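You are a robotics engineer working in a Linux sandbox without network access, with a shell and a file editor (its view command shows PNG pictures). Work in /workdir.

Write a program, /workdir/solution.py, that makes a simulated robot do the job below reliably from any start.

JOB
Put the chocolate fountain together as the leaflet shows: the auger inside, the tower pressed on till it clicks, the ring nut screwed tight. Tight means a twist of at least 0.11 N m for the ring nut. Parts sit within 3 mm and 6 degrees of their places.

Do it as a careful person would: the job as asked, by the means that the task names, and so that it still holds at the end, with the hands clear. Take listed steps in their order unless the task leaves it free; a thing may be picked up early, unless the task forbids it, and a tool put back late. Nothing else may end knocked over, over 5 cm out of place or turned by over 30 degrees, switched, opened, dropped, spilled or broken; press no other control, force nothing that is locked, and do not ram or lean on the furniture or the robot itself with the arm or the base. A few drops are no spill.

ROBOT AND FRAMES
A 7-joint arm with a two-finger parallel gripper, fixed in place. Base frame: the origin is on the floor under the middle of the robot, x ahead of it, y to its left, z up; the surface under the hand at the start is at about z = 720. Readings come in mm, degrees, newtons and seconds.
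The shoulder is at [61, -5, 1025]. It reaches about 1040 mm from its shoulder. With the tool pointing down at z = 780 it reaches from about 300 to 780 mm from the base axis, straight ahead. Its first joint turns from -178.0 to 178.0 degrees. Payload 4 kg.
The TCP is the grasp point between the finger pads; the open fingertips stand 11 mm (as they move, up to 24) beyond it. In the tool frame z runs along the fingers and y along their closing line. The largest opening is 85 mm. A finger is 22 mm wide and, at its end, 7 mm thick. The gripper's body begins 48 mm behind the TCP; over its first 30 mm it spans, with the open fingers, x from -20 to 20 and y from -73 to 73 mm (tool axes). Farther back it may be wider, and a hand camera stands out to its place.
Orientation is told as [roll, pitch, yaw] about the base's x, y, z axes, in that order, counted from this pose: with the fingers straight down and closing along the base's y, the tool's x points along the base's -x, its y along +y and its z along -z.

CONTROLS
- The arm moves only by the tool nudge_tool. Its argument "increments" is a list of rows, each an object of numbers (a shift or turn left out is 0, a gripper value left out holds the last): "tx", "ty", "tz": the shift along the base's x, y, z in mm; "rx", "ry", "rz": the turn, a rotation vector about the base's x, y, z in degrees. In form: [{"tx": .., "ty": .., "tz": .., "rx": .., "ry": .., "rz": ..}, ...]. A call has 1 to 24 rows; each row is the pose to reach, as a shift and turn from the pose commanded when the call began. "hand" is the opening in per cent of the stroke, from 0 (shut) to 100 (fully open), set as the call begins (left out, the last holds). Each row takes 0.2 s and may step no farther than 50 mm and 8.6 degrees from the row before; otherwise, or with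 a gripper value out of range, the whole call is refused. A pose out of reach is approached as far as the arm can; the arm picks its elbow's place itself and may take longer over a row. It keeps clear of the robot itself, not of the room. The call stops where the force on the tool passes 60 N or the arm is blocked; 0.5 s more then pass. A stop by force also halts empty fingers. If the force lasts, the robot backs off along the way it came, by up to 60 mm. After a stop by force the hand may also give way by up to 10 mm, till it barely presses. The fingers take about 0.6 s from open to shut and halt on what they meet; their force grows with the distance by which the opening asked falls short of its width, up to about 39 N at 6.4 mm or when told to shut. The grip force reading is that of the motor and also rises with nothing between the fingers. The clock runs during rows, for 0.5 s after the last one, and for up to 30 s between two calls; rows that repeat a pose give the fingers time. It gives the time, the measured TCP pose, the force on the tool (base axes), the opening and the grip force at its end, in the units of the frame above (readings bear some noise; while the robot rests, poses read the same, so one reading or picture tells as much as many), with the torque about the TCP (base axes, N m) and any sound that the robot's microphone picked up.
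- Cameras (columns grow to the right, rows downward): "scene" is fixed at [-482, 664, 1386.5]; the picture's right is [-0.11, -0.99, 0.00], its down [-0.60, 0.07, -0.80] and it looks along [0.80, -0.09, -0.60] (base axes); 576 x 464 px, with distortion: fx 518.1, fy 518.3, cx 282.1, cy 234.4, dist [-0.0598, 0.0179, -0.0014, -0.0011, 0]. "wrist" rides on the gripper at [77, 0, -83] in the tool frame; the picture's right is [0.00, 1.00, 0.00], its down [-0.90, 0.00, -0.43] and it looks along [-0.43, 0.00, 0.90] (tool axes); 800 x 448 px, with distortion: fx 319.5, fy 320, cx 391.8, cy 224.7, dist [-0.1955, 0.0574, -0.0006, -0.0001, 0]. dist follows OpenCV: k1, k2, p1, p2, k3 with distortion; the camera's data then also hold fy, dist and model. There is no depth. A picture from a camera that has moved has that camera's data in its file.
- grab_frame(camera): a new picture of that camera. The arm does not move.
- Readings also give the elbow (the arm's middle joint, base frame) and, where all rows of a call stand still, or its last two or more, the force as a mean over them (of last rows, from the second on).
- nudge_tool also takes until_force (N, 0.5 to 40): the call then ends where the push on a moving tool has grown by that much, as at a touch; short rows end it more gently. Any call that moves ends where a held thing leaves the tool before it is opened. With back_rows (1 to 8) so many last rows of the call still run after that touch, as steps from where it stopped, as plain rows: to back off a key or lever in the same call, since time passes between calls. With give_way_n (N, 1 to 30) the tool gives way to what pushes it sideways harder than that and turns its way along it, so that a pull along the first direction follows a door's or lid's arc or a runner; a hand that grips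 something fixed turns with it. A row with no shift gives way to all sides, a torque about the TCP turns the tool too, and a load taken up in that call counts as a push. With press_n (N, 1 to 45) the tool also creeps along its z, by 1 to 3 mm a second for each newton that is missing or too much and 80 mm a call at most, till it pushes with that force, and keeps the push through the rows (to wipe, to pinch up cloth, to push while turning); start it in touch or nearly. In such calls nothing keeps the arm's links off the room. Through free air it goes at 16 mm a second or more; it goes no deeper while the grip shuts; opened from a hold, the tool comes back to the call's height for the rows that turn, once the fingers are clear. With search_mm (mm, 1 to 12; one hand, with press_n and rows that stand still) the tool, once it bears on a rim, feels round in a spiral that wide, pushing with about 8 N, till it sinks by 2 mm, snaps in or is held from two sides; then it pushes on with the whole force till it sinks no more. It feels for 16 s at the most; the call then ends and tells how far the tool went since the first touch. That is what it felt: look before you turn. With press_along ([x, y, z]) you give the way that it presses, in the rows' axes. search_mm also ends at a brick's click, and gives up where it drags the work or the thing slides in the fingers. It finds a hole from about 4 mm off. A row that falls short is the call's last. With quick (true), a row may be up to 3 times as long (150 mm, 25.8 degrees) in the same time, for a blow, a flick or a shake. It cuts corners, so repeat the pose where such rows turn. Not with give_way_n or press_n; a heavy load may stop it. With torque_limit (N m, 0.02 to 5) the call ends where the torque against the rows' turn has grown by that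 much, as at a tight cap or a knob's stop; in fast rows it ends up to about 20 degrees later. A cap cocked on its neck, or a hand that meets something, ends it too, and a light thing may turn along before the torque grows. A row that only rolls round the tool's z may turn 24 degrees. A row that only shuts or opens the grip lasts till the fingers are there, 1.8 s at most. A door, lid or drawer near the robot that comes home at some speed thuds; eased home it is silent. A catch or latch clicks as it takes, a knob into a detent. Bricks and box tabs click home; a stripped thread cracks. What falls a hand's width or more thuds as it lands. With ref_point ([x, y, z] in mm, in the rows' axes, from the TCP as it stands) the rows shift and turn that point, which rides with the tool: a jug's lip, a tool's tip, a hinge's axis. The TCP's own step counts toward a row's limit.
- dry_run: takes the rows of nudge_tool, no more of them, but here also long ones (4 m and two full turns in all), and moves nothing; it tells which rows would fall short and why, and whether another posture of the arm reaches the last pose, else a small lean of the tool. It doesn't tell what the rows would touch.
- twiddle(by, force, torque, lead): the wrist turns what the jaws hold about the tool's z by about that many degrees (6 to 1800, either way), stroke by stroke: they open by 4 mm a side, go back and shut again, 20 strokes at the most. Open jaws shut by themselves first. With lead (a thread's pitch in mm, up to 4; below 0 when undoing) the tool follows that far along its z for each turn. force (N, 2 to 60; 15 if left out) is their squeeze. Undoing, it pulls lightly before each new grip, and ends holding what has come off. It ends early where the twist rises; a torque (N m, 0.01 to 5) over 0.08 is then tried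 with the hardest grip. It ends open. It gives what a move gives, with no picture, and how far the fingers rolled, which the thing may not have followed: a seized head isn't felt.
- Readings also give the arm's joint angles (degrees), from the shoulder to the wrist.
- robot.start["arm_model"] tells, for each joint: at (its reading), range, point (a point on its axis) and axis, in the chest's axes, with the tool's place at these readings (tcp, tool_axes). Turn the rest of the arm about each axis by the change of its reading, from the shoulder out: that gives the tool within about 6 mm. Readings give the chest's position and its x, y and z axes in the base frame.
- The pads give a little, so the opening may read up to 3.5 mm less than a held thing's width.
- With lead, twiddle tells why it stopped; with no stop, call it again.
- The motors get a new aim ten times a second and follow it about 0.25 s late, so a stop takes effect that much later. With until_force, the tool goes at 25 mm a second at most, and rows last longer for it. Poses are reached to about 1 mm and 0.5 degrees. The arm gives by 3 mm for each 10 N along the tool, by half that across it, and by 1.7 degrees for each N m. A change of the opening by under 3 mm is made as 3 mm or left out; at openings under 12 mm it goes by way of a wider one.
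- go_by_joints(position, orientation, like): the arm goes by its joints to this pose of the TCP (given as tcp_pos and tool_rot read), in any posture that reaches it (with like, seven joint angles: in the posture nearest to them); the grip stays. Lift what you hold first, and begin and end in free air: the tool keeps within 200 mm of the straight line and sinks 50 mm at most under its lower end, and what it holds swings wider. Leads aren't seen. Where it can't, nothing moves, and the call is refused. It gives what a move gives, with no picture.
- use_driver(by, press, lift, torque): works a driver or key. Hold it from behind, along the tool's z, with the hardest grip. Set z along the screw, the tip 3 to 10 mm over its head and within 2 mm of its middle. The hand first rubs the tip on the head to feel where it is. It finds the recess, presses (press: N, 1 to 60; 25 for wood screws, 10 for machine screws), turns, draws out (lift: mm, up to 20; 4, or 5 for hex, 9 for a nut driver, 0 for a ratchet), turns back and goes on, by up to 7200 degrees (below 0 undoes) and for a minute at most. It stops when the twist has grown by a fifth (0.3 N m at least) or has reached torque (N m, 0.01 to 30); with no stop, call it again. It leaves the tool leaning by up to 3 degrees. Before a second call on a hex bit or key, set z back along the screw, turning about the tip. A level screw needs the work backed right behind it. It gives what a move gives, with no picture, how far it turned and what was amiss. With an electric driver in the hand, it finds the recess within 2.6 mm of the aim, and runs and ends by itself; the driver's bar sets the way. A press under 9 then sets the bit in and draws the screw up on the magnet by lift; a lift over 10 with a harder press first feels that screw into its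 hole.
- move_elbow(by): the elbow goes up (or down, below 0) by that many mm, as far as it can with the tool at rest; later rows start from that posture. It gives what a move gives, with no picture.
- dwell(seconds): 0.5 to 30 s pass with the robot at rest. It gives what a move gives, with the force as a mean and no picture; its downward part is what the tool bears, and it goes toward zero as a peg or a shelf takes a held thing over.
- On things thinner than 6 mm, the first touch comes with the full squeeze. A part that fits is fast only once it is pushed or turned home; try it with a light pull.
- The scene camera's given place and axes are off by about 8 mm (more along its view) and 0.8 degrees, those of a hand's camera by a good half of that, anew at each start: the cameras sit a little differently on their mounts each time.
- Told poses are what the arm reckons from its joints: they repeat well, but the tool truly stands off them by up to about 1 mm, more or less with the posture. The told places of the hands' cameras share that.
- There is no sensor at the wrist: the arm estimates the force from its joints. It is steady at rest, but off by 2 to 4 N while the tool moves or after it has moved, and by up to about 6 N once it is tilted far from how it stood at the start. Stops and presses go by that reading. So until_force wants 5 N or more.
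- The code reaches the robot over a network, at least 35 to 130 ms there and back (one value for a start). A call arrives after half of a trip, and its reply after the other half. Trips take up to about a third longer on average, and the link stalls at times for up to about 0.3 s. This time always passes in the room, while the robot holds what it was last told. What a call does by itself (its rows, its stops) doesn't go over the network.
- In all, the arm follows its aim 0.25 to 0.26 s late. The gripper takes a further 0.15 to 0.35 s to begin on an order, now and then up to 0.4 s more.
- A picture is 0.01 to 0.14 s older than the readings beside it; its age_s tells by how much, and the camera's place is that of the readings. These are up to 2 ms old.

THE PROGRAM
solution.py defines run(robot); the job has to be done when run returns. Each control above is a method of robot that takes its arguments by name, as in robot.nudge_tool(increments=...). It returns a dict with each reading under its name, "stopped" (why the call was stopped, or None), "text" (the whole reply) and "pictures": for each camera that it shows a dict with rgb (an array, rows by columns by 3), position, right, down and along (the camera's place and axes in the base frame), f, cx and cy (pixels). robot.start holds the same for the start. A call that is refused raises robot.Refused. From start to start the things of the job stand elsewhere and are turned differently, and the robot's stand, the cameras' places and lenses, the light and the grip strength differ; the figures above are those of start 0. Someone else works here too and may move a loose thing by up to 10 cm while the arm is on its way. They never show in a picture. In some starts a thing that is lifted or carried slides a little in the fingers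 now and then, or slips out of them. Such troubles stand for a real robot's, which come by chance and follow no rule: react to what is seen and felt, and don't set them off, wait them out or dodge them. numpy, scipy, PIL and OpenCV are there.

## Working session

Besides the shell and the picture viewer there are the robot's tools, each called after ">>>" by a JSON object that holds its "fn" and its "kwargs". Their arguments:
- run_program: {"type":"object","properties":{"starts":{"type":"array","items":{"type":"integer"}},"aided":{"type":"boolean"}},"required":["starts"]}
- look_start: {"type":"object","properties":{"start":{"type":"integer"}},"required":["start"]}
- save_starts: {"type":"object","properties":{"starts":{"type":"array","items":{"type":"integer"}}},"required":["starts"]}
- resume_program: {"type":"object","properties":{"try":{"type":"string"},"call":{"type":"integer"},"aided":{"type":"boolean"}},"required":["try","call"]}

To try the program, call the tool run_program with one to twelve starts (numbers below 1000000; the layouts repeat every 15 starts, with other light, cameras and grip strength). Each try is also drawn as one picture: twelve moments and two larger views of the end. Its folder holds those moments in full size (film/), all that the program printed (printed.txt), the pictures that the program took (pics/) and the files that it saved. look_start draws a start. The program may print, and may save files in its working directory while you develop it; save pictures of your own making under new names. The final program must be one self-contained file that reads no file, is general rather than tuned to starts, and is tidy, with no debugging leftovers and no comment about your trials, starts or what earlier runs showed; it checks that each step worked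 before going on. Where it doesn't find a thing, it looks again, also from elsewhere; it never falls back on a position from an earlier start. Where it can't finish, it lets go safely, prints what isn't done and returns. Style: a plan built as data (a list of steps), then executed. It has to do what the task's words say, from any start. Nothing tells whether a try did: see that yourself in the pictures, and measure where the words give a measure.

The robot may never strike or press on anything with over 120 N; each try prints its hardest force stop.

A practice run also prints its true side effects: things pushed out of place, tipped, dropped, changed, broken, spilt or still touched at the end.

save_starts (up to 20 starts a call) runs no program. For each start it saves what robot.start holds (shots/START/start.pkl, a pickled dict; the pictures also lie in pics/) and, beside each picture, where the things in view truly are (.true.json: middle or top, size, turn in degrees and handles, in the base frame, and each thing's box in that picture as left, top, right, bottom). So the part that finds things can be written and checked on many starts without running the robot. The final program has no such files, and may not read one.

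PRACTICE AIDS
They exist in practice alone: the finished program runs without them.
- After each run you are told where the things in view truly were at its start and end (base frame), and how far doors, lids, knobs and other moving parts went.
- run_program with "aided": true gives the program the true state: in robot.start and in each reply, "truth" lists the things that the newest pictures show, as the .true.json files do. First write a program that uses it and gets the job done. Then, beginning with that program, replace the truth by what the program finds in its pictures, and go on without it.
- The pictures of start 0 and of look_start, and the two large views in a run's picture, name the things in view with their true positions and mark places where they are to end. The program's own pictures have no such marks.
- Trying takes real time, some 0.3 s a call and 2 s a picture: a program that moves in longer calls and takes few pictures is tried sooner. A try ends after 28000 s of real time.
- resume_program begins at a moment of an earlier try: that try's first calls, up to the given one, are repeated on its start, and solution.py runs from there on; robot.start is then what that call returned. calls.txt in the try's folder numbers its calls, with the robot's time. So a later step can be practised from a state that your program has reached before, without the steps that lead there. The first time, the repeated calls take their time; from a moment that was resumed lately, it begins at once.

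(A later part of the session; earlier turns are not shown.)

```bash
cd /workdir; cat dev/src/g_grips.py dev/src/e_arm.py
```

```text
# ---------------------------------------------------------------- ways to hold the parts

@dataclass(frozen=True)
class Grip:
    """A way to hold a part: the tool's pose in the part's frame, and the finger gaps when shut and when open."""
    tool: Pose
    width: float
    opening: float
    cost: float = 0.0


@dataclass(frozen=True)
class Hold:
    """A grip at one of its headings round a part, with the tool's pose in the room."""
    grip: Grip
    tool: Pose
    cost: float


cost_of = attrgetter("cost")


def grip_at(axes, in_part, in_tool, width, opening, cost):
    """The grip that brings a point of the part to a point that is given from the middle of the fingertips."""
    return Grip(Pose(in_part - axes @ (in_tool + fingertip(width) * UP), axes), width, opening, cost)


def ring_grips(width, lowest, leans, cost=0.0):
    """Grips across a ring from above, with the pads' lowest corners at the given height. The first lean is best."""
    grips = []
    for lean, (play, tightness) in product(leans, ((16, 0), (8, 6))):
        sine = np.sin(np.radians(lean))
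        aside = -5 * sine - lean / 10
        height = lowest + 11 * abs(sine) + aside * sine
        grips.append(grip_at(hand_turn(0, lean), height * UP, aside * EX, width, width + play,
                             cost + tightness + 0.3 * abs(lean - leans[0])))
    return grips


def side_grips(width, height, past, leans, cost=0.0):
    """Grips across a rod at the given height, with the fingertips so far past its axis. The first lean is best."""
    return [grip_at(hand_turn(0, lean), height * UP, -past * UP, width, width + play,
                    cost + tightness + 0.3 * abs(wrapped(lean - leans[0])))
            for lean, (play, tightness) in product(leans, ((22, 0), (12, 6)))]


def pinches(point, slope, width, plays, cost=0.0):
    """Pinches of a wall, with the fingertips at this point (radius, height) and the camera to either side.

    The hand leans outward by slope, from over the part.
    """
    return [grip_at(spin(slope, 1) @ hand_turn(side, 0), np.array([point[0], 0, point[1]]), np.zeros(3), width,
                    width + play, cost + tightness)
            for side, (play, tightness) in product((90, -90), zip(plays, (0, 6)))]


def rim_pinches(radius):
    """Pinches of a tier's rim, along its slope."""
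    inward = unit(np.array([-radius / 4, 9]))
    return pinches(np.array([radius - 0.5, 1]) + 12 * inward, 270 - bearing(inward), 3.5, (20, 12), 15)


def from_below(name, grips):
    """The same grips from the part's other end."""
    return [replace(grip, tool=Pose(2 * SHAPES[name].middle, spin(180, 0)) @ grip.tool) for grip in grips]


def hooks(name):
    """The shut fingertips in the part's hollow, from either end and leaning every way."""
    depth = max(SHAPES[name].height - 5, 10)
    grips = [grip_at(spin(aside, 0) @ hand_turn(0, lean), depth * UP, -3 * UP, 0, 0, 0.3 * np.hypot(aside, lean))
             for aside, lean in square(30, 15)[:, :2] if np.hypot(aside, lean) < 35]
    return grips + from_below(name, grips)


GRIPS = {
    "bowl": pinches((77.5, 18), 25, 6.0, (24, 16)),
    "auger": ring_grips(21, 100, (0, 12, -12, 24)) + side_grips(21, 100, 7, (65, 50, 78), 20),
    "tower": side_grips(42.3, 66, 13, (68, 58, 76)) + side_grips(38.4, 91, 13, (70, 60, 80), 10),
    "large tier": ring_grips(50.6, 17.5, (50, 56)),
    "medium tier": ring_grips(46.8, 18, (15, 28, 40, 3)),
    "small tier": ring_grips(42, 18, (15, 28, 40, 3)),
    "crown": ring_grips(56.8, 1.5, (10, 22, 0, 35)) + ring_grips(56.8, 3.5, (10, 22, 0), 8),
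    "ring nut": ring_grips(40, 8, (8, 0, 20, 32)) + side_grips(40, 13, 6, (70, 55), 40),
}
SHIFTING_GRIPS = {
    "tower": side_grips(42.3, 66, 13, (90, -90, 110, -110, -70)) + side_grips(46.4, 35, 13, (90, -90, 110, -110), 10),
    "auger": side_grips(21, 61, 7, (90, -90, 110, -110, -70)),
    "large tier": ring_grips(50.6, 18, (15, 32, 0, -15, -32)) + rim_pinches(66),
    "medium tier": ring_grips(46.8, 18, (52, -15, -32)) + rim_pinches(53),
    "small tier": ring_grips(42, 18, (52, -15, -32)) + rim_pinches(41),
    "crown": (ring_grips(56.8, 1.5, (48, -15, -30)) + side_grips(56.8, 6, 6, (90, -90, 65, -65, 115, -115), 10)
              + from_below("crown", ring_grips(56.8, 1.2, (58, 50, 42), 15))),
    "ring nut": ring_grips(40, 10, (-12, -25, 45)) + side_grips(40, 11, 6, (90, -90, 110, -110), 10),
}
BACK_OFF = 55.0


def backed_off(tool, by=BACK_OFF):
    return tool.shifted(-by * tool.axis)


def strain(joints):
    """How near the arm is to its limits, or to postures in which it can't move the tool finely."""
    _, _, _, elbow, roll, bend, twist = np.abs(joints)
    return (0.5 * max(25 - elbow, 0) + 0.4 * max(25 - bend, 0) + 0.3 * max(bend - 100, 0) + 0.3 * max(elbow - 130, 0)
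            + 0.05 * roll + 0.3 * max(roll - 90, 0) + 0.01 * twist + 0.2 * max(twist - 150, 0))


def hold_cost(name, grip, tool, lift, world, least_room=2.0):
    """What speaks against taking or leaving a part so, and moving it straight by lift; None if it can't be."""
    path = [(tool, grip.width), (tool, grip.opening), (backed_off(tool, 25), grip.opening),
            (backed_off(tool), grip.opening)] + [(tool.shifted(share * lift), grip.width) for share in (0.3, 0.6, 1)]
    postures = [joints_for(pose) for pose, _ in (path[0], path[3], path[-1])]
    if any(joints is None for joints in postures) or np.ptp(postures, axis=0).max() > 70:
        return None
    tips = tool.outer(hand_points(round(grip.width)))
    if tips[:, 2].min() < TABLE_Z + 0.7 or distance_of(tips, {"board": world["board"]}) < 0.7:
        return None
    room = 12.0
    for pose, gap in path:
        room = min(room, distance_of(pose.outer(hand_points(round(gap))), world, [name, "board"], cap=room))
        if room < least_room:
            return None
    return grip.cost + 0.4 * (12 - room) ** 2 + max(map(strain, postures)) + 25 * abs(tool.R[2, 1])


def holds(name, pose, grips, lift, world, step=10, least_room=2.0):
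    """The ways in which the hand can be on the part at this pose, the best first."""
    found = []
    for grip, heading in product(grips, range(0, 360, step)):
        tool = pose @ Pose(R=spin(heading)) @ grip.tool
        cost = hold_cost(name, grip, tool, lift, world, least_room) if tool.axis[2] < -0.1 else None
        if cost is not None:
            found.append(Hold(grip, tool, cost))
    return sorted(found, key=cost_of)


# ---------------------------------------------------------------- the robot's controls

class Arm:
    """The robot's controls, with their latest readings."""

    def __init__(self, robot):
        self.robot, self.mount, self.tower_clicked = robot, Pose(), False
        self._read(robot.start)

    def _read(self, reply):
        axes = Rotation.from_euler("xyz", reply["tool_rot"], degrees=True).as_matrix() @ TOOL_DOWN
        self.tool, self.joints = Pose(reply["tcp_pos"], axes), np.array(reply["joint angles"], float)
        self.gap, self.force = float(reply["finger_gap"]), np.array(reply["ft_force"], float)
        for sound in re.findall("snap|pop", str(reply.get("heard"))):
            self.tower_clicked = sound == "snap"

    def call(self, control, **arguments):
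        """Runs a control and returns why it stopped, if it did."""
        try:
            reply = getattr(self.robot, control)(**arguments)
        except self.robot.Refused as refusal:
            raise Trouble(f"{control} was refused: {refusal}")
        self._read(reply)
        return reply["stopped"]

    def look(self):
        """A wrist picture, taken at rest."""
        self.call("dwell", seconds=0.5)
        covers = [(block, self.tool) for block in fingers(round(self.gap), 2.0) + [PALM]]
        return View(self.robot.grab_frame(camera="wrist")["pictures"]["wrist"], self.mount, covers)

    def set_gap(self, gap):
        return self.call("nudge_tool", increments=[{}] * 4, hand=float(np.clip(gap / OPEN, 0, 1) * 100))

    def glide(self, goal, pace=15.0, turn_pace=4.0, **options):
        """A straight move of so many mm and degrees a row."""
        change = np.r_[goal.p - self.tool.p, turn_of(goal.R @ self.tool.R.T)]
        count = min(int(max(np.linalg.norm(change[:3]) / pace, np.linalg.norm(change[3:]) / turn_pace)) + 1, 24)
        rows = [dict(zip(("tx", "ty", "tz", "rx", "ry", "rz"), map(float, change * (row + 1) / count)))
                for row in range(count)]
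        return self.call("nudge_tool", increments=rows, **options)

    def settle(self, goal, tolerance=0.35):
        """Nudges the tool until it stands at the goal; friction in the joints leaves it a little off after a move."""
        for _ in range(5):
            miss = goal.p - self.tool.p
            if np.linalg.norm(miss * [1, 1, 0.4]) < tolerance and np.linalg.norm(turn_of(goal.R @ self.tool.R.T)) < 0.4:
                break
            stopped = self.glide(goal, pace=6)
            if stopped:
                return stopped
        return None

    def ease_off(self):
        """Takes back the push that the tool still exerts downward."""
        for _ in range(4):
            if self.force[2] > 6:
                self.glide(self.tool.shifted(0.3 * self.force[2] * UP), pace=2)

    def draw_back(self, goal, pace=4.0):
        """Takes the empty hand to the goal. It goes on after the stops that come where the fingers leave something."""
        for _ in range(5):
            if "left the tool" not in (self.glide(goal, pace, turn_pace=8) or ""):
                break

    def roll_to(self, goal):
        """Turns the empty hand about its own axis, by way of the middle of the last joint's range."""
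        self.draw_back(Pose(goal.p, self.tool.R @ spin(self.joints[6])))
        self.draw_back(goal)

    def swing(self, posture):
        """A move by the joints, in legs that are short enough to keep to the straight way between the postures.

        Where such a move is refused, the tool is led along the same way.
        """
        stopped = None
        for joints in postures_between(self.joints, posture, 110):
            tool = tool_at(joints)
            angles = Rotation.from_matrix(tool.R @ TOOL_DOWN).as_euler("xyz", degrees=True)
            try:
                stopped = stopped or self.call("go_by_joints", position=tool.p.tolist(), orientation=angles.tolist(),
                                               like=joints.tolist())
            except Trouble:
                for between in postures_between(self.joints, joints, 10):
                    stopped = stopped or self.glide(tool_at(between))
        return stopped
```

```bash
cd /workdir; cat dev/src/d_hand.py; cat dev/load.py; cat dev/ed.py
```

```text
# ---------------------------------------------------------------- the robot's shape and joints

SHOULDER = np.array([60.0, 0.0, 1024.9])
UPPER_ARM, FOREARM, HAND_LENGTH, ELBOW_OFFSET = 420.8, 314.3, 309.5, 12.3
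JOINT_LOW = np.array([-170, -120, -170, 6, -170, -113, -171])
JOINT_HIGH = np.array([170, 120, 170, 141, 170, 113, 171])
TOOL_DOWN = np.diag([-1.0, 1.0, -1.0])
LENS = Pose([77, 0, -83], spin(-25.5, 1))
OPEN = 85.0


def fingertip(gap):
    """How far the fingertips stand beyond the TCP."""
    return 11 + 0.93 * (np.sqrt(57.15 ** 2 - (gap / 2 - 4.9) ** 2) - 43.04)


@lru_cache(None)
def fingers(gap, margin=0.0):
    """The two pads and then their links, in the tool frame."""
    tip, inner = fingertip(gap), gap / 2

    def slice_of(side, half_width, y0, y1, z):
        return face(-half_width - margin, half_width + margin, side * (y0 - margin / 2), side * (y1 + margin), z)

    pieces = [((11, inner, inner + 7, tip + margin), (11, inner, inner + 7, tip - 38), 3.5),
              ((8, inner + 7, inner + 12, tip - 9), (9, inner + 7, inner + 16, tip - 38), 5),
              ((12, inner + 1, inner + 17, tip - 38), (14, inner + 1, inner + 32, tip - 50), 7),
              ((19.5, inner + 1, inner + 13, tip - 42), (19.5, 6, 25, -78), 7),
              ((14, inner + 12, inner + 32, tip - 50), (14, 30, 56 + 0.2 * gap, -92), 10)]
    return [Block(slice_of(side, *near), slice_of(side, *far), spacing=spacing)
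            for near, far, spacing in pieces for side in (-1, 1)]


PALM = Block(face(-21, 21, -36, 36, -47), face(-34, 34, -43, 43, -92))
HAND_BODY = [Block(face(-20, 20, -36, 36, -62), face(-34, 34, -43, 43, -92), spacing=9),
             Block(face(-38, 38, -40, 40, -92), face(-44, 44, -44, 44, -140), spacing=14),
             Block(LENS.outer(np.array(face(-22, 22, -22, 22, 2))), LENS.outer(np.array(face(-22, 22, -22, 22, -32))),
                   spacing=7),
             Block(face(-64, 100, -15, 15, -100), face(-64, 100, -15, 15, -135), spacing=14),
             Block(face(-46, 90, -48, 48, -135), face(-46, 90, -48, 48, -178), spacing=20),
             Block(face(-46, 46, -46, 46, -178), face(-48, 48, -55, 55, -355), spacing=28)]


@lru_cache(None)
def hand_points(gap):
    return np.vstack([block.skin for block in fingers(gap) + HAND_BODY])


def joints_for(tool, roll_near=None):
    """The joint angles that reach a tool pose with the elbow up, or None.

    The wrist can bend either way. Which it does follows from the forearm's roll, which may be wished near an angle.
    """
    wrist = tool.at(-HAND_LENGTH) - SHOULDER
    cosine = (wrist @ wrist - UPPER_ARM ** 2 - FOREARM ** 2) / (2 * UPPER_ARM * FOREARM)
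    if abs(cosine) > 1:
        return None
    elbow, heading = np.degrees(np.arccos(cosine)), bearing(wrist)
    lift = bearing([wrist[2], np.hypot(*wrist[:2])]) - bearing([UPPER_ARM + FOREARM * cosine,
                                                                FOREARM * np.sqrt(1 - cosine ** 2)])
    rest = (spin(heading) @ spin(lift + elbow, 1)).T @ tool.R @ spin(180)
    roll = -bearing(rest[:, 2])
    if abs(roll) > 125 if roll_near is None else abs(wrapped(roll - roll_near)) > 90:
        roll = wrapped(roll + 180)
    rest = spin(roll) @ rest
    bend = bearing([rest[2, 2], rest[0, 2]])
    joints = np.array([heading, lift, 0, elbow, roll, bend, -bearing((spin(-bend, 1) @ rest)[:, 0])])
    return joints if ((JOINT_LOW <= joints) & (joints <= JOINT_HIGH)).all() else None


def tool_at(joints):
    upper = spin(joints[0]) @ spin(joints[1], 1)
    fore = upper @ spin(-joints[2]) @ spin(joints[3], 1)
    hand = fore @ spin(-joints[4]) @ spin(joints[5], 1) @ spin(180 - joints[6])
    return Pose(SHOULDER + upper @ [0, -ELBOW_OFFSET, UPPER_ARM] + fore @ [0, ELBOW_OFFSET, FOREARM]
                + HAND_LENGTH * hand[:, 2], hand)


def postures_between(start, end, step):
    """Even steps from one posture to another, the last one included, in which no joint turns by more than step."""
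    return np.linspace(start, end, int(np.abs(end - start).max() / step) + 2)[1:]


def hand_turn(heading, lean):
    """The tool's axes with its camera toward heading and its fingers leaning that way from straight down."""
    return spin(heading) @ spin(-lean, 1) @ spin(180, 0)


def distance_of(points, world, without=(), cap=40.0):
    """The least distance between the points and the world's bodies."""
    least = cap
    for shape, pose in bodies_of(world, without):
        offsets = points - pose.outer(shape.middle)
        near = np.einsum("pd,pd->p", offsets, offsets) < (shape.reach + max(least, 0)) ** 2
        if near.any():
            least = min(least, float(shape.distance(pose.inner(points[near])).min()))
    return least


def clearance(tool, gap, world, load=None, without=()):
    """The room left round the hand and its load, which is a part's name and its pose in the tool frame."""
    points = hand_points(round(gap))
    if load:
        points = np.vstack([points, load[1].outer(SHAPES[load[0]].skin)])
    points = tool.outer(points)
    column = np.hypot(*(points[points[:, 2] < SHOULDER[2]] - SHOULDER)[:, :2].T).min(initial=999) - 110
    return min(distance_of(points, world, without), points[:, 2].min() - TABLE_Z, column)


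def raised(tool, rise):
    """The tool that much higher, and drawn in as far as the arm's reach asks; or None."""
    inward = unit((SHOULDER - tool.p) * [1, 1, 0])
    for pull in range(0, int(1.5 * rise) + 1, 10):
        lifted = tool.shifted(rise * UP + pull * inward)
        if joints_for(lifted) is not None:
            return lifted
    return None


def route(joints, goal, gap, world, load=None):
    """Joint postures that lead to the goal clear of everything, by way of raised ones where needed; or None.

    A load is kept low, most of all at the goal. As a last resort the arm rears up from the shoulder halfway.
    """
    def room(posture):
        return clearance(tool_at(posture), gap, world, load)

    def free(postures, margin):
        for a, b in zip(postures, postures[1:]):
            count = int(np.abs(b - a).max() / 3 + np.linalg.norm(tool_at(a).p - tool_at(b).p) / 15) + 2
            if any(room(a + (b - a) * share) <= margin for share in np.linspace(0, 1, count)):
                return False
        return True

    def ways_up(posture):
        tool, margin, ways = tool_at(posture), min(room(posture) - 3, 10), {0: [posture]}
        for rise, back in product((15, 40, 80, 130, 190, 260), (0, 50, 100)):
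            stops = [tool.shifted(-back * tool.axis)] if back else []
            stops.append(raised((stops or [tool])[0], rise))
            way = [posture] + [stop and joints_for(stop, posture[4]) for stop in stops]
            if rise not in ways and all(stop is not None for stop in way) and free(way, margin):
                ways[rise] = way
        return ways.items()

    ends = [joints_for(goal)]
    if ends[0] is None:
        return None
    if free([joints] + ends, 25):
        return ends
    other = joints_for(goal, ends[0][4] + 180)
    if other is not None and ends[0][5] * joints[5] < 0 and abs(other[4]) < 125 and abs(other[6]) < 155:
        ends.append(other)
    pairs = product(ways_up(joints), [way for end in ends for way in ways_up(end)])
    pairs = sorted(pairs, key=lambda pair: pair[0][0] + pair[1][0] * (3 if load else 1))
    for margin, ((_, up), (_, down)) in product((12, 8) if load else (25, 15, 8), pairs):
        if free([up[-1], down[-1]], margin):
            return up[1:] + down[::-1]
    for rear, ((_, up), (_, down)) in product((15, 30), pairs):
        halfway = (up[-1] + down[-1]) / 2 - rear * np.eye(7)[1]
        if free([up[-1], halfway, down[-1]], 12):
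            return up[1:] + [halfway] + down[::-1]
    return None


def viewpoints(target, distance, heading, lean=12):
    """Tool poses in reach that have the target in the free part of the wrist picture, the wished-for one first."""
    sight = LENS.p + distance * spin(-12.5, 1)[:, 2]
    choices = product((0, 20, -20, 45, -45, 80, -80, 120, -120), (0, 8, -8, 16, 25), (0, 10, 20, 30))
    for aside, forward, outward in sorted(choices, key=lambda c: abs(c[0]) / 3 + abs(c[1]) + c[2]):
        axes = turn(outward * unit(np.cross(target - SHOULDER, UP))) @ hand_turn(heading + aside, lean + forward)
        tool = Pose(target - axes @ sight, axes)
        if joints_for(tool) is not None:
            yield tool
import glob,pickle,sys,time
for _f in sorted(glob.glob('/workdir/dev/src/*.py')): exec(compile(open(_f).read(),_f,'exec'))
from PIL import Image
np.set_printoptions(suppress=True,precision=2,linewidth=200)
def log_of(run): return pickle.load(open(glob.glob(f'/workdir/runs/{run}*')[0]+'/log.pkl','rb'))
def view_of(l,mount=Pose()):
    tool=Pose(l['p'],l['R']); cov=[(b,tool) for b in fingers(round(l.get('gap',85)),2.0)+[PALM]] if l.get('cam','wrist')=='wrist' else []
    v=View(l['pic'],mount if l.get('cam','wrist')=='wrist' else Pose(),cov); v.rgb=l['pic']['rgb']; v.tool=tool; return v
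def overlay(v,world,names=None,k=1.0,box=None,dot=1):
    x0,y0,x1,y1=box or (0,0,*v.size); M=np.array([[k,0,-k*x0],[0,k,-k*y0]],float)
    im=cv2.warpAffine(v.rgb,M,(int(k*(x1-x0)),int(k*(y1-y0))),flags=cv2.INTER_CUBIC)
    for n in names or world:
        P,N,s=v.trace(SHAPES[n],world[n],bodies_of(world,[n]),4)
        for u in v.project(P)@M[:,:2].T+M[:,2]: cv2.circle(im,tuple(np.round(u*8).astype(int)),8*dot-3,(0,80,255),-1,cv2.LINE_AA,3)
    return im
def zoom(v,world,n,size=420,names=None):
    P,N,s=v.trace(SHAPES[n],world[n],[],4)
    if len(P)==0: return np.zeros((size,size,3),np.uint8)
    uv=v.project(P); c=(uv.min(0)+uv.max(0))/2; h=(uv.max(0)-uv.min(0)).max()/2+10
    im=overlay(v,world,names or [n],size/2/h,(c[0]-h,c[1]-h,c[0]+h,c[1]+h)); return cv2.resize(im,(size,size))
def sheet(ims,cols,out='/tmp/m.png'):
    h=max(i.shape[0] for i in ims); w=max(i.shape[1] for i in ims); W=np.zeros((h*((len(ims)+cols-1)//cols),w*cols,3),np.uint8)
    for j,i in enumerate(ims): W[j//cols*h:j//cols*h+i.shape[0],j%cols*w:j%cols*w+i.shape[1]]=i
    Image.fromarray(W).save(out)
TRUE={'fountain base':'base','fountain bowl':'bowl','fountain tower':'tower','chocolate fountain kit board':'board','chocolate fountain leaflet':'leaflet'}
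DEBUG=False
def rec_of(run): return pickle.load(open(sorted(glob.glob(f'/workdir/runs/*{run}'))[-1]+'/rec.pkl','rb'))
def shots_of(rec):
    out=[]; truth={}
    for i,(n,kw,r) in enumerate(rec):
        if isinstance(r,str): continue
        if 'tcp_pos' in r: last=r
        for t in r.get('truth') or []: truth[TRUE.get(t['name'],t['name'])]=t
        if n=='grab_frame':
            R=Rotation.from_euler('xyz',last['tool_rot'],degrees=True).as_matrix()@TOOL_DOWN
            out.append(dict(i=i,cam=kw['camera'],pic=r['pictures'][kw['camera']],p=np.array(last['tcp_pos']),R=R,gap=last['finger_gap'],truth=dict(truth)))
    return out
import json,os
def run_dir(run): return sorted(glob.glob(f'/workdir/runs/*{run}*' if run[0]!='s' else f'/workdir/runs/*{run}'))[-1]
def snaps_of(run):
    d=run_dir(run); log,S=pickle.load(open(d+'/snaps.pkl','rb'))
    files=sorted((f for f in glob.glob(d+'/pics/*.png') if not os.path.basename(f).startswith('000')),key=lambda f:int(os.path.basename(f).split('_')[0]))
    files=files[len(files)-len(S):]
    for s,f in zip(S,files): s['file']=f
    return log,S
class _Arm: pass
def job_at(s):
    d=json.load(open(s['file'][:-4]+'.json')); d['rgb']=np.array(Image.open(s['file']).convert('RGB'))
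    j=Job.__new__(Job); j.arm=_Arm(); j.arm.tool=Pose(*s['tool']); j.arm.gap=s['gap']; j.arm.mount=Pose(*s['mount']); j.arm.joints=s['joints']
    j.world={n:Pose(*p) for n,p in s['world'].items()}; j.held=s['held']; j.mounted=list(s['mounted']); j.grip=s['grip'] and Grip(Pose(*s['grip'][0]),*s['grip'][1:]); j.fountain_lost=False; j.failed_tools=[]
    v=view_of(dict(pic=d,p=j.arm.tool.p,R=j.arm.tool.R,gap=s['gap'],cam=s['cam']),j.arm.mount); j.arm.look=lambda:v
    return j,v
def full_world(j,v):
    w=dict(j.world)
    if j.held: w[j.held]=j.arm.tool.shifted(v.drift)@j.grip.tool.inverse()
    return w
import re
def sub(f,a,b):
    s=open(f).read(); assert s.count(a)==1,(f,a,s.count(a)); open(f,'w').write(s.replace(a,b))
def method(f,name,new,indent='    '):
    s=open(f).read(); m=re.search(rf'^{indent}def {name}\(.*?(?=^\n?{indent}(def |# ---|@)|^\n\n\S|\Z)',s,re.S|re.M); assert m,name
    open(f,'w').write(s[:m.start()]+(new.strip('\n')+'\n' if new else '')+s[m.end()+(0 if new else 1):])
def func(f,name,new):
    s=open(f).read(); m=re.search(rf'^def {name}\(.*?(?=^\n\n\S|\Z)',s,re.S|re.M); assert m,name
    open(f,'w').write(s[:m.start()]+(new.strip('\n')+'\n' if new else '')+s[m.end()+(0 if new else 2):])
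A,B,C,D,E,F,G,H=[f'/workdir/dev/src/{n}.py' for n in 'a_base b_shapes c_vision d_hand e_arm f_find g_grips h_job'.split()]; R='/workdir/dev/rec.py'
```

```bash
cd /workdir; for s in 72 73; do echo "== $s"; cut -c1-190 runs/055_start$s/log.txt | grep -v "^ *look " | tail -70 | head -75; done
```

```text
== 72
[613 p106 1059s]   grip [-1.8 -0.9 -3.3] 4.1deg sup 0.69 at [-4.4 -1.  66.5] tilt 4.4 ERR [ 0.2 -1.   0.7] tilt 4/5
[620 p107 1068s]   grip [-1.2 -1.8 -4.1] 5.1deg sup 0.66 at [-2.4 -2.4 68.1] tilt 4.9 ERR [ 1.  -1.   0.3] tilt 5/5
[627 p108 1077s]   grip [-0.7  0.8 -3.1] 3.1deg sup 0.66 at [-2.4 -3.8 66.1] tilt 3.1 ERR [ 1.  -1.  -0.1] tilt 3/3
[633 p108 1082s] nudge_tool heard None | stopped in row 5: TOUCH [624.7, 259.7, 860.4] [1.0, -3.4, -7.2] 42.4 
[633 p108 1082s]   lower [ 0.6  0.1 66.2] -> [-0.1  0.1 64.6] F [ 1.  -3.4 -7.2]
[636 p109 1084s]   grip [-1.3  1.  -4. ] 4.0deg sup 0.66 at [-2.4 -4.  67. ] tilt 4.0 ERR [ 0.9 -0.4 -0.2] tilt 4/5
[641 p110 1091s]   grip [-0.8  0.9 -3.2] 2.9deg sup 0.67 at [-1.2 -2.5 66.1] tilt 2.7 ERR [ 0.5 -1.5 -0.4] tilt 3/3
[648 p111 1096s]   grip [ 0.4 -0.  -2.4] 2.1deg sup 0.68 at [-2.2 -0.6 66.6] tilt 2.3 ERR [ 0.8 -1.1  0.5] tilt 2/3
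[654 p111 1102s] nudge_tool heard None | stopped in row 7: TOUCH [625.4, 259.5, 854.7] [2.6, -3.7, -5.1] 41.6 
[654 p111 1102s]   lower [ 0.5 -0.  66.6] -> [ 0.7  0.9 61.1] F [ 2.6 -3.7 -5.1]
[657 p112 1104s]   grip [-0.  -0.  -2.3] 2.3deg sup 0.67 at [-1.  -0.4 66. ] tilt 1.9 ERR [ 1.  -0.7 -0.2] tilt 2/2
[663 p112 1110s] nudge_tool heard None | stopped in row 7: TOUCH [626.0, 258.8, 853.9] [0.4, -4.1, -5.2] 41.2 
[663 p112 1110s]   lower [-0.2  0.1 65.5] -> [ 0.9  0.9 60.8] F [ 0.4 -4.1 -5.2]
[666 p113 1112s]   grip [ 0.1 -0.  -1.9] 1.7deg sup 0.66 at [-0.3 -0.7 65.8] tilt 1.4 ERR [ 1.  -1.2 -0.3] tilt 1/2
[669 p113 1116s] nudge_tool heard None | stopped in row 7: TOUCH [625.7, 259.6, 853.6] [2.1, -4.4, -5.2] 41.2 
[669 p113 1116s]   lower [-0.3 -0.4 66.1] -> [ 0.7  0.4 60.9] F [ 2.1 -4.4 -5.2]
[672 p114 1118s]   grip [ 0.2  0.1 -2.3] 1.6deg sup 0.67 at [-0.4 -0.6 66.1] tilt 1.4 ERR [ 0.9 -1.   0. ] tilt 1/2
[675 p114 1122s] nudge_tool heard None | stopped in row 7: TOUCH [624.5, 259.3, 852.5] [2.3, -4.1, -4.1] 41.2 
[675 p114 1122s]   lower [ 0.2  0.1 66. ] -> [-0.   0.4 60.1] F [ 2.3 -4.1 -4.1]
[678 p115 1124s]   grip [ 0.5 -0.2 -0.5] 0.3deg sup 0.69 at [-0.8  0.2 66.5] tilt 0.2 ERR [ 0.3 -1.3  0.5] tilt 0/1
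[684 p115 1130s] nudge_tool heard None | stopped in row 7: TOUCH [626.7, 259.7, 853.2] [1.9, -2.5, -6.4] 41.6 
[684 p115 1130s]   lower [-0.2  0.5 65.6] -> [ 0.7  0.7 61.3] F [ 1.9 -2.5 -6.4]
[687 p116 1132s]   grip [ 0.2 -0.2 -2. ] 1.8deg sup 0.69 at [-0.3 -0.9 64.8] tilt 1.7 ERR [ 0.  -0.9 -0.3] tilt 2/2
[693 p116 1138s] nudge_tool heard None | stopped in row 7: TOUCH [626.1, 260.2, 852.4] [0.6, -5.3, -6.5] 41.6 
[693 p116 1138s]   lower [ 0.1  0.4 66. ] -> [ 0.8  0.3 61. ] F [ 0.6 -5.3 -6.5]
[696 p117 1140s]   grip [-0.1  0.3 -1. ] 1.1deg sup 0.66 at [-0.2  0.2 66. ] tilt 1.0 ERR [ 0.6 -0.5 -0.2] tilt 1/1
[700 p117 1144s] nudge_tool heard None | stopped in row 6: TOUCH [624.4, 258.8, 852.0] [4.4, -2.8, -5.7] 41.6 
[700 p117 1144s]   lower [ 0.5  0.4 66.3] -> [-0.5  0.  60.5] F [ 4.4 -2.8 -5.7]
[703 p118 1146s]   grip [-0.5  0.1 -0.3] 0.1deg sup 0.66 at [-1.1 -1.1 65.9] tilt 0.2 ERR [ 0.7 -1.5 -0.2] tilt 0/1
[709 p118 1152s] nudge_tool heard None | stopped in row 7: TOUCH [626.4, 260.1, 852.3] [1.1, -4.3, -6.4] 41.6 
[709 p118 1152s]   lower [-0.2  0.5 65.8] -> [-0.2  0.2 60.3] F [ 1.1 -4.3 -6.4]
[712 p119 1154s]   grip [ 0.7  0.4 -1.2] 0.8deg sup 0.65 at [ 0.2 -0.2 65. ] tilt 1.2 ERR [ 0.5 -1.  -0.1] tilt 1/2
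[717 p119 1160s] nudge_tool heard None | stopped in row 7: TOUCH [624.8, 260.5, 852.3] [2.6, -6.6, -5.4] 41.6 
[717 p119 1160s]   lower [ 0.2  0.4 66.2] -> [ 0.1  0.3 61.1] F [ 2.6 -6.6 -5.4]
[720 p120 1162s]   grip [-0.1  0.   0.3] 0.0deg sup 0.65 at [-0.4  0.8 65.8] tilt 0.2 ERR [ 0.3 -0.9 -0.3] tilt 0/0
[726 p120 1169s] nudge_tool heard None | stopped in row 7: TOUCH [625.6, 258.6, 852.1] [4.7, -4.6, -6.8] 41.6 
[726 p120 1169s]   lower [-0.3 -0.4 65.9] -> [-0.3 -0.6 60.8] F [ 4.7 -4.6 -6.8]
[727 p120 1170s] >>> press the tower on over the auger: the tower does not go onto its seat
[728 p120 1176s] PUT DOWN tower [606.1 442.4 759.3]
[734 p121 1193s]   grip [-2.6 -1.6  5.2] 3.8deg sup 0.68 at [ 17.6 130.8  53.4] tilt 90.1 ERR [ 0.9 -0.3  1.2] tilt 90/91
[736 p121 1198s] nudge_tool heard None | stopped in row 8: TOUCH [606.5, 442.8, 761.8] [-0.3, -3.5, -0.7] 41.6 
[744 p123 1213s] TRUTH {'auger': ([636.0, 265.0, 851.0], 4), 'tower': ([600.0, 449.0, 747.0], 94)}
[744 p123 1213s] TAKE tower cost 5 lean 26 open 64.3 [50. 75.  0. 34. 26. 76. 77.]
[749 p124 1223s]   close look 0.66 [-0.4 -0.  -0.1] 0.4deg ERR [0.7 0.9 0.9] tilt 94/94
[755 p125 1232s]   grip [-0.   0.5 -0. ] 0.3deg sup 0.64 at [ 14.  135.4  57.1] tilt 93.7 ERR [0.3 0.6 0.6] tilt 94/94
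[755 p125 1232s]   gap 45.2
[762 p125 1256s] REFUSED go_by_joints it found no way there; nothing moved
[772 p125 1266s] REFUSED go_by_joints it found no way there; nothing moved
[787 p126 1284s]   grip [-4.6  0.7  6.4] 0.8deg sup 0.64 at [  4.1  -0.2 192.5] tilt 0.8 ERR [0.2 0.2 0.6] tilt 1/0
[794 p127 1292s]   grip [-0.2 -0.1 -0.1] 0.0deg sup 0.64 at [  0.2   0.4 200.1] tilt 0.2 ERR [ 0.5 -0.5  0.2] tilt 0/1
[800 p127 1300s]   lower [  0.7   0.1 200.2] -> [ -0.9  -0.5 186. ] F [ 4.6 -2.5 -7.1]
[802 p128 1301s]   grip [ 0.1 -0.4 -0.4] 0.1deg sup 0.64 at [ -1.2  -0.2 186.3] tilt 0.4 ERR [ 0.2 -0.1  1.3] tilt 0/1
[811 p128 1314s]   lower [  0.3  -1.2 185.8] -> [  0.1  -0.4 119.8] F [ 2.8 -1.3 -6.4]
[813 p129 1315s]   grip [-0.2  0.2 -0.1] 0.0deg sup 0.69 at [  0.3  -0.5 120.3] tilt 0.2 ERR [ 0.3 -0.3  0.4] tilt 0/0
[818 p129 1322s]   lower [  0.3  -0.5 120.2] -> [ 0.5 -0.1 67.5] F [ 0.2 -2.9 -2.5]
[820 p130 1323s]   grip [-1.6 -0.1 -5.1] 4.8deg sup 0.65 at [-6.2  0.  66.1] tilt 4.6 ERR [-0.1 -0.1  0.5] tilt 5/5
[827 p131 1331s]   grip [-1.3  0.1 -5. ] 4.9deg sup 0.64 at [-5.3 -0.7 66.8] tilt 5.1 ERR [-0.1 -0.6  0. ] tilt 5/5
[834 p132 1339s]   grip [-0.9 -0.8 -7.8] 6.3deg sup 0.61 at [-6.8 -1.9 67.3] tilt 6.0 ERR [ 0.  -0.3 -0.2] tilt 6/6
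[840 p132 1348s] nudge_tool heard None | stopped in row 7: TOUCH [626.2, 262.2, 861.5] [3.3, -2.4, -5.9] 41.6 
[840 p132 1348s]   lower [-0.  -0.  66.5] -> [ 1.   0.5 59.1] F [ 3.3 -2.4 -5.9]
[843 p133 1350s]   grip [-0.5  0.8 -7.8] 7.0deg sup 0.64 at [-6.  -2.3 66.5] tilt 6.4 ERR [ 0.1 -0.9 -0. ] tilt 6/6
[850 p134 1358s]   grip [ 0.6  0.1 -4.4] 4.0deg sup 0.65 at [-4.1 -1.5 67.5] tilt 3.9 ERR [-0.  -1.   0.3] tilt 4/4
[855 p135 1364s]   grip [ 0.6 -0.4 -4.5] 3.7deg sup 0.65 at [-4.7  0.  65.9] tilt 3.5 ERR [ 0.   0.1 -0.4] tilt 4/4
[858 p135 1368s] nudge_tool heard None | stopped in row 7: TOUCH [624.5, 261.5, 856.3] [3.7, -3.6, -6.0] 41.6 
[858 p135 1368s]   lower [-0.4  0.4 65.9] -> [ 0.5 -0.1 58.1] F [ 3.7 -3.6 -6. ]
[869 p136 1384s]   SEAT tower ('[-4.7  0.9  1.4] 1.8deg', '0.60') ERR [ 0.4 -0.2 -0.3] tilt 2/2 ERR [ 7.  -2.2  6.4] tilt 0/0
[869 p136 1384s] >>> press the tower on over the auger: the tower does not sit right
[871 p136 1389s] >>> press the tower on over the auger: there is no clear way for the hand
[873 p136 1395s] >>> Not done: press the tower on over the auger; make sure that the tower has clicked.
[873 p136 1395s] CPU 415 s
== 73
[297 p53 555s]   grip [-7.  -5.5 -5.4] 2.6deg sup 0.75 at [-7.8 -5.3 66.3] tilt 2.4 ERR [-5.7 -5.5  2.5] tilt 2/5
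[304 p54 563s] >>> press the tower on over the auger: the fountain is not where it was
[316 p57 589s] >>> press the tower on over the auger: the fountain is not where it was
[328 p60 611s]   grip [16.5  1.3 11. ] 6.1deg sup 0.36 at [ 20.4 -10.8 202.2] tilt 6.1 ERR [ 3.5 -1.2  3.9] tilt 6/18
[332 p61 616s] >>> press the tower on over the auger: the fountain is not where it was
[343 p64 638s]   grip [ 6.4  1.3 13.2] 5.6deg sup 0.41 at [ 14.3   3.7 192.8] tilt 5.7 ERR [ 8.6  3.1 -4.1] tilt 6/12
[350 p65 646s]   grip [ 3.4  0.2 -6.7] 6.3deg sup 0.74 at [  0.2  -0.  208.6] tilt 6.5 ERR [0.6 0.8 2.2] tilt 6/7
[354 p66 652s]   grip [-0.1  0.  -0.2] 0.0deg sup 0.73 at [ -0.3   0.4 200.1] tilt 0.1 ERR [0.3 0.9 2. ] tilt 0/0
[359 p66 657s]   lower [  0.2   0.2 200.3] -> [  0.    0.2 186.2] F [0.4 0.4 0. ]
[361 p67 658s]   grip [ 0.1 -0.2  0.3] 0.0deg sup 0.74 at [  0.1   0.4 186. ] tilt 0.1 ERR [0.8 1.1 1.6] tilt 0/0
[368 p67 665s] nudge_tool heard None | stopped in row 3: TOUCH [433.0, 523.3, 1004.7] [-0.9, -0.4, 3.3] 38.3 
[368 p67 665s]   lower [ -0.2  -0.5 184.9] -> [  0.4   0.5 172.3] F [-0.9 -0.4  3.3]
[371 p68 668s]   grip [ 0.4  0.1 -0. ] 0.1deg sup 0.74 at [ -1.1   0.3 187. ] tilt 0.5 ERR [0.6 0.7 2.5] tilt 0/0
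[377 p68 675s] nudge_tool heard None | stopped in row 3: TOUCH [432.5, 522.8, 1004.8] [0.0, 0.9, 2.5] 38.3 
[377 p68 675s]   lower [  0.1   0.2 186.1] -> [ -0.1  -0.  172.6] F [0.  0.9 2.5]
[380 p69 677s]   grip [-0.4 -0.2  0.1] 0.0deg sup 0.73 at [ -1.1   0.1 186.2] tilt 0.4 ERR [0.6 0.6 1.8] tilt 0/0
[387 p69 685s] nudge_tool heard None | stopped in row 3: TOUCH [433.3, 522.2, 1005.0] [0.4, 0.5, 2.3] 38.3 
[387 p69 685s]   lower [  0.    0.3 185.9] -> [  0.4   0.7 172.5] F [0.4 0.5 2.3]
[390 p70 687s]   grip [ 0.2  0.3 -0.2] 0.0deg sup 0.72 at [  0.1  -0.9 186.4] tilt 0.1 ERR [0.8 0.7 2. ] tilt 0/0
[397 p70 695s] nudge_tool heard None | stopped in row 3: TOUCH [434.2, 522.8, 1004.9] [-2.0, 0.5, 2.0] 38.3 
[397 p70 695s]   lower [  0.3   0.7 186.7] -> [  0.1  -0.  172.6] F [-2.   0.5  2. ]
[400 p71 698s]   grip [-0.2 -0.4 -0. ] 0.1deg sup 0.73 at [  0.1   0.8 186.3] tilt 0.3 ERR [0.5 1.3 1.8] tilt 0/0
[407 p71 705s] nudge_tool heard None | stopped in row 4: TOUCH [433.0, 522.3, 1004.9] [0.0, -0.7, 2.0] 38.3 
[407 p71 705s]   lower [ -0.1   0.9 185.7] -> [  0.2  -0.1 172.7] F [ 0.  -0.7  2. ]
[410 p72 708s]   grip [0.  0.5 0.2] 0.1deg sup 0.74 at [ -1.1  -0.9 185.9] tilt 0.2 ERR [0.6 0.5 1.7] tilt 0/0
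[417 p72 717s]   lower [  0.5  -0.3 186.2] -> [  0.7   0.2 121.4] F [-0.1  0.9  1.6]
[419 p73 718s]   grip [-0.5 -0.3 -0.3] 0.1deg sup 0.76 at [  0.2   0.  120.7] tilt 0.1 ERR [0.3 1.2 2.8] tilt 0/0
[427 p73 728s]   lower [ -0.2  -0.3 120. ] -> [ 3.9 -1.6 67.7] F [ 7.7 -4.8  5.2]
[429 p74 729s]   grip [0.8 0.2 0.3] 0.4deg sup 0.74 at [ 4.8 -1.4 67. ] tilt 1.1 ERR [0.5 1.4 2.5] tilt 1/1
[435 p74 736s] nudge_tool heard None | stopped in row 7: TOUCH [434.1, 523.0, 893.0] [-1.3, 0.4, 2.0] 38.0 
[435 p74 736s]   lower [-2.7  2.4 65.7] -> [-0.5  1.  59.9] F [-1.3  0.4  2. ]
[438 p75 738s]   grip [ 4.7 -0.4  2.2] 2.8deg sup 0.73 at [ 9.6 -3.1 66.6] tilt 2.8 ERR [-0.1  0.6  1.7] tilt 3/3
[445 p76 746s]   grip [2.6 0.4 1. ] 1.5deg sup 0.75 at [ 4.3 -1.  65. ] tilt 1.3 ERR [0.6 0.9 2.4] tilt 1/2
[451 p76 752s]   lower [ 0.8 -0.3 65.9] -> [ 0.8  0.2 57.5] F [-1.2  0.6  6.1]
[463 p77 770s]   SEAT tower ('[ 6.4 -2.6  7. ] 5.5deg', '0.68') ERR [0.3 1.2 2.8] tilt 6/6 ERR [-4.5  3.6  4.1] tilt 0/0
[463 p77 770s] >>> press the tower on over the auger: the tower does not sit right
[468 p78 779s] TRUTH {'auger': ([419.0, 530.0, 847.0], 4), 'tower': ([417.0, 530.0, 862.0], 6)}
[468 p78 779s] TAKE tower cost 9 lean 73 open 64.3 [  83.   76.    0.   50.   66.   94. -129.]
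[474 p79 792s]   close look 0.68 [-0.5  0.4 -2.1] 0.7deg ERR [-1.   1.9  0.6] tilt 6/6
[480 p80 806s]   grip [ 0.  -0.7  0.2] 0.1deg sup 0.77 at [  8.6  -2.7 199.9] tilt 6.1 ERR [-0.5  1.2  0.6] tilt 6/6
[480 p80 806s]   gap 42.3
[483 p81 809s]   grip [-0.1 -0.   0.1] 0.1deg sup 0.76 at [  0.4  -0.1 200.1] tilt 0.1 ERR [-1.2  1.4  1.2] tilt 0/0
[489 p81 815s]   lower [  0.3   0.7 199.7] -> [ -0.4  -1.1 186.5] F [-0.3  1.9  0.4]
[491 p82 816s]   grip [-0.  -0.1 -0.2] 0.1deg sup 0.76 at [ -0.2  -0.9 186.1] tilt 0.3 ERR [-0.9  0.9  1.2] tilt 0/0
[500 p82 827s]   lower [ -0.1  -0.5 185.8] -> [  0.2   0.1 120.2] F [-0.3  1.9  0.9]
[502 p83 828s]   grip [-0.2 -0.1  0.3] 0.0deg sup 0.79 at [  0.3   0.3 120.1] tilt 0.0 ERR [-1.4  1.7  0.2] tilt 0/0
[506 p83 835s]   lower [  0.3   0.3 120.1] -> [ 1.1 -1.  66. ] F [ 4.4 -1.2  4.2]
[508 p84 836s]   grip [ 1.  -0.3  1.8] 2.1deg sup 0.73 at [ 0.7 -0.4 66. ] tilt 2.1 ERR [-1.4  1.4  1. ] tilt 2/2
[514 p84 845s]   lower [-0.8  0.4 66.1] -> [ 0.5  0.8 56.7] F [0.9 0.5 6.2]
[526 p85 863s]   SEAT tower ('[ 5.5 -1.3  0.6] 4.5deg', '0.77') ERR [-0.6  1.6  1.5] tilt 5/4 ERR [-7.7  4.   8.2] tilt 0/0
[526 p85 863s] >>> press the tower on over the auger: the tower does not sit right
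[532 p86 876s] TRUTH {'auger': ([418.0, 530.0, 848.0], 4), 'tower': ([415.0, 532.0, 861.0], 4)}
[532 p86 876s] TAKE tower cost 9 lean 72 open 64.3 [  83.   75.    0.   49.   65.   94. -129.]
[538 p87 889s]   close look 0.72 [ 0.1 -0.1 -0.1] 0.0deg ERR [-0.5  1.6  1.4] tilt 5/4
[544 p88 903s]   grip [-0.2 -0.7  1. ] 0.3deg sup 0.76 at [  6.2  -1.4 199. ] tilt 4.2 ERR [-0.3  0.7  1.2] tilt 4/4
[544 p88 903s]   gap 42.3
[547 p89 906s]   grip [-0.1 -0.1 -0.2] 0.0deg sup 0.75 at [ -0.    0.7 200.1] tilt 0.2 ERR [-0.6  1.7  0.5] tilt 0/0
[553 p89 912s]   lower [  0.3  -0.4 200. ] -> [ -0.   -0.6 185.9] F [0.9 2.6 0.6]
[555 p90 913s]   grip [0.1 0.2 0.1] 0.0deg sup 0.76 at [  0.   -0.7 186.3] tilt 0.4 ERR [-0.6  1.   0.7] tilt 0/0
[564 p90 924s]   lower [  0.1   0.6 186.3] -> [ -0.   -0.9 119.8] F [0.9 1.3 0. ]
[566 p91 925s]   grip [ 0.4 -0.5 -0.2] 0.1deg sup 0.77 at [  0.2  -0.3 120.6] tilt 0.4 ERR [-1.   1.3  1. ] tilt 0/1
[571 p91 932s]   lower [  0.2   0.2 120.3] -> [ 0.5 -0.6 64.8] F [ 3.2 -0.6  1.7]
[573 p92 933s]   grip [ 1.5 -0.2  3.7] 3.7deg sup 0.73 at [ 0.9 -0.6 64.7] tilt 3.7 ERR [-1.1  1.1  0.7] tilt 4/3
[580 p93 942s]   grip [ 0.2 -0.2  0.9] 0.9deg sup 0.74 at [ 0.1  0.2 66.9] tilt 0.8 ERR [-0.7  1.   0.7] tilt 1/0
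[583 p93 946s] nudge_tool heard None | stopped in row 7: TOUCH [410.1, 535.0, 860.7] [1.0, -0.9, 3.4] 42.0 
[583 p93 946s]   lower [ 0.1 -0.2 66.4] -> [ 0.4  0.6 57.6] F [ 1.  -0.9  3.4]
[595 p94 964s]   SEAT tower ('[ 4.5 -1.6  0.7] 4.9deg', '0.70') ERR [-1.1  1.7  1.6] tilt 5/4 ERR [-6.1  4.5  8.2] tilt 0/0
[595 p94 964s] >>> press the tower on over the auger: the tower does not sit right
[600 p94 978s] >>> Not done: press the tower on over the auger; make sure that the tower has clicked.
[600 p94 978s] CPU 278 s
```

```bash
cd /workdir; cat dev/rec.py; cat dev/drops.py; cat dev/mk.sh dev/sum.sh; ls runs/055_start72
```

```text
# ---- practice recorder
import pickle as _pickle, traceback as _tb, time as _time
np.set_printoptions(suppress=True, precision=1, linewidth=200)
_LOG, _SNAPS, _TRUTH = [], [], {}
_NAMES = {'fountain base': 'base', 'fountain bowl': 'bowl', 'fountain tower': 'tower', 'chocolate fountain kit board': 'board', 'chocolate fountain leaflet': 'leaflet'}
def _say(*a): _LOG.append(f'[{len(_R.log) - 1} p{len(_SNAPS) - 1} {_R.t:.0f}s] ' + ' '.join(str(x) for x in a))
def _lean(rep): return {k: rep[k] for k in rep.keys() if k not in ('pictures', 'arm_model')}
class _Rec:
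    def __init__(s, robot):
        s._r = robot; s.start = robot.start; s.Refused = robot.Refused; s.log = [('start', {}, _lean(robot.start))]; s.t = 0
    def __getattr__(s, name):
        def f(**kw):
            try: rep = getattr(s._r, name)(**kw)
            except s.Refused as e:
                s.log.append((name, kw, str(e))); _say('REFUSED', name, e); raise
            s.log.append((name, kw, _lean(rep))); s.t = rep.get('time', s.t)
            if name == 'grab_frame':
                _TRUTH.clear(); _TRUTH.update({_NAMES.get(t['name'], t['name']): t for t in rep.get('truth') or []})
                j = _JOB[0]; P = lambda p: (p.p, p.R)
                _SNAPS.append(dict(i=len(s.log) - 1, cam=kw['camera'], world={n: P(p) for n, p in j.world.items()}, held=j.held, mounted=list(j.mounted),
                                   grip=j.grip and (P(j.grip.tool), j.grip.width, j.grip.opening, j.grip.cost), mount=P(j.arm.mount), tool=P(j.arm.tool), gap=j.arm.gap, joints=j.arm.joints, truth=dict(_TRUTH)))
            if rep.get('heard') or rep.get('stopped') or name == 'twiddle':
                _say(name, 'heard', rep.get('heard'), '|', (rep.get('stopped') or '').replace('the force on the tool changed by as much as was asked', 'TOUCH').split('; the commanded')[0][:110], rep.get('tcp_pos'), rep.get('ft_force'), rep.get('finger_gap'), rep.get('fingers rolled', ''))
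            return rep
        return f
_JOB = []
def _wrap(name, after=None, before=None):
    f = getattr(Job, name)
    def g(self, *a, **k):
        b = before(self, *a) if before else None
        r = f(self, *a, **k)
        if after: after(self, r, b, *a)
        return r
    setattr(Job, name, g)
def _d(a, b): return f'{a.p - b.p} {angle_between(a.axis, b.axis):.1f}deg'
def _sh(n, s): return '%.2f' % support(n, s.world[n], [_V[0]], s.world)[0]
_V = [None]; _look = Arm.look
def _lk(s): _V[0] = _look(s); return _V[0]
Arm.look = _lk
def _err(n, p): return f"ERR {p.outer(SHAPES[n].middle) - _TRUTH[n]['centre']} tilt {p.tilt:.0f}/{_TRUTH[n]['tilt']}" if n in _TRUTH and p else ''
_wrap('__init__', before=lambda s, r: _JOB.insert(0, s))
_wrap('take', before=lambda s, n, h: _say('TAKE', n, 'cost %.0f' % h.cost, 'lean %.0f' % angle_between(h.tool.axis, -UP), 'open', h.grip.opening, joints_for(h.tool).round()), after=lambda s, r, b, n, h: _say('  gap', s.grip.width))
_wrap('look_closely', before=lambda s, n: s.world[n], after=lambda s, r, b, n: _say('  close look', _sh(n, s), _d(s.world[n], b), _err(n, s.world[n])))
def _mg(s, r, b, v):
    t = s.arm.tool.shifted(v.drift); p = t @ s.grip.tool.inverse()
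    _say('  grip', _d(s.grip.tool.inverse(), b.inverse()), 'sup %.2f' % support(s.held, p, [v], s.world)[0], 'at', p.p - s.world['base'].p, 'tilt %.1f' % p.tilt, _err(s.held, p))
_wrap('measure_grip', before=lambda s, v: s.grip.tool, after=_mg)
def _at(s): p = s.arm.tool @ s.grip.tool.inverse(); return p.p - s.world['base'].p
_low = Job.lower
def _lower(s, a, e, o, *m, **k):
    b = _at(s) - o; r = _low(s, a, e, o, *m, **k); _say('  lower', b, '->', _at(s) - o, 'F', s.arm.force); return r
Job.lower = _lower
_wrap('find_on_fountain', after=lambda s, r, b, n, v: _say('  SEAT', n, r and (_d(r, s.on_axis(PLACES[n].seat)), '%.2f' % support(n, r, [v], s.world)[0]), _err(n, r), _err('base', s.world['base'])))
_wrap('centre_on_nut', after=lambda s, r, b, t: _say('  NUT h %.1f' % r, s.world['ring nut'].p - s.world['base'].p, 'tool', s.arm.tool.inner(s.world['ring nut'].at(15)), 'J7 %.0f' % s.arm.joints[6], _err('ring nut', s.world['ring nut'])))
_wrap('put_down', before=lambda s, t: _say('PUT DOWN', s.held, t.p))
_wrap('find_missing', before=lambda s: [n for n in PLACES if n not in s.world], after=lambda s, r, b: b and _say('SEARCHED', {n: n in s.world and (s.world[n].outer(SHAPES[n].middle).round().tolist(), round(s.world[n].tilt)) for n in b}))
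_run = run; _print = print
def print(*a): _print(*a); _say('>>>', *a)
def run(robot):
    global _R
    _R = _Rec(robot); t0 = _time.process_time()
    try: _run(_R)
    except Exception: print(_tb.format_exc())
    finally:
        _say('CPU %.0f s' % (_time.process_time() - t0))
        open('log.txt', 'w').write('\n'.join(_LOG) + '\n')
        _pickle.dump((_R.log, _SNAPS), open('snaps.pkl', 'wb'))

# ---- practice: lets parts fall on the way, to exercise the recovery
_rng = None; _swing = Arm.swing; _ins = Job.insert; _carry = [False]; _lost = [0]
def _insert(s, n):
    _carry[0] = True
    try: return _ins(s, n)
    finally: _carry[0] = False
Job.insert = _insert
def _sw(s, posture):
    global _rng
    j = _JOB[0]
    if _rng is None: _rng = np.random.default_rng(int(_R.start['pictures']['wrist']['rgb'].sum()) + _SEED)
    if _carry[0] and j.held and _DROPS.get(j.held, 0) > 0:
        last = j.is_on_axis(tool_at(posture) @ j.grip.tool.inverse(), 12)
        if last or _rng.random() < _EARLY and (j.held != 'auger' or s.tool.p[2] > 0):
            _DROPS[j.held] -= 1; f = _rng.uniform(*_SPAN) if last else _rng.uniform(0.3, 1)
            _swing(s, s.joints + (posture - s.joints) * f)
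            _say('DROP', j.held, j.held_pose().p - j.world['base'].p)
            s.set_gap(s.gap + 20); s.call('dwell', seconds=2)
            return 'the thing left the tool'
    return _swing(s, posture)
Arm.swing = _sw
class _Stop(Exception): pass
_fm = Job.find_missing
def _find(s):
    _fm(s)
    need = next((n for n in PLACES if n not in s.mounted), None)
    _say('TRUTH', {n: (t['centre'], t['tilt']) for n, t in _TRUTH.items() if n == need or n == 'auger' and need == 'tower'})
    _lost[0] = _lost[0] + 1 if need not in s.world else 0
    if _lost[0] > 1 and s.mounted: raise _Stop('lost ' + need)
Job.find_missing = _find
PLAN[:] = PLAN[:_STEPS]
cd /workdir; if [ "$1" = final ]; then cat dev/src/*.py > solution.py; else cat dev/src/*.py dev/rec.py > solution.py; fi; python3 -m py_compile solution.py && wc -l solution.py
# usage: sum.sh RUN  -> the notable lines of each try's log
for d in /workdir/runs/$1_*; do echo "== $(basename $d)"; grep -E ">>>|\]  (pop|[a-mo-r]|[t-z])[a-z]*( \||$)|REFUSED|SEARCHED|PUT DOWN|CPU|DROP|Error|_Stop" $d/log.txt | grep -v "tower has come loose" | sed 's/nudge_tool heard//; s/the commanded.*//; s/ | .*//; s/>>> [a-z ]*: />>> /' | cut -c1-150 | head -${2:-22}; done
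calls.txt
film
film.png
log.txt
pics
printed.txt
snaps.pkl
solution.py
```

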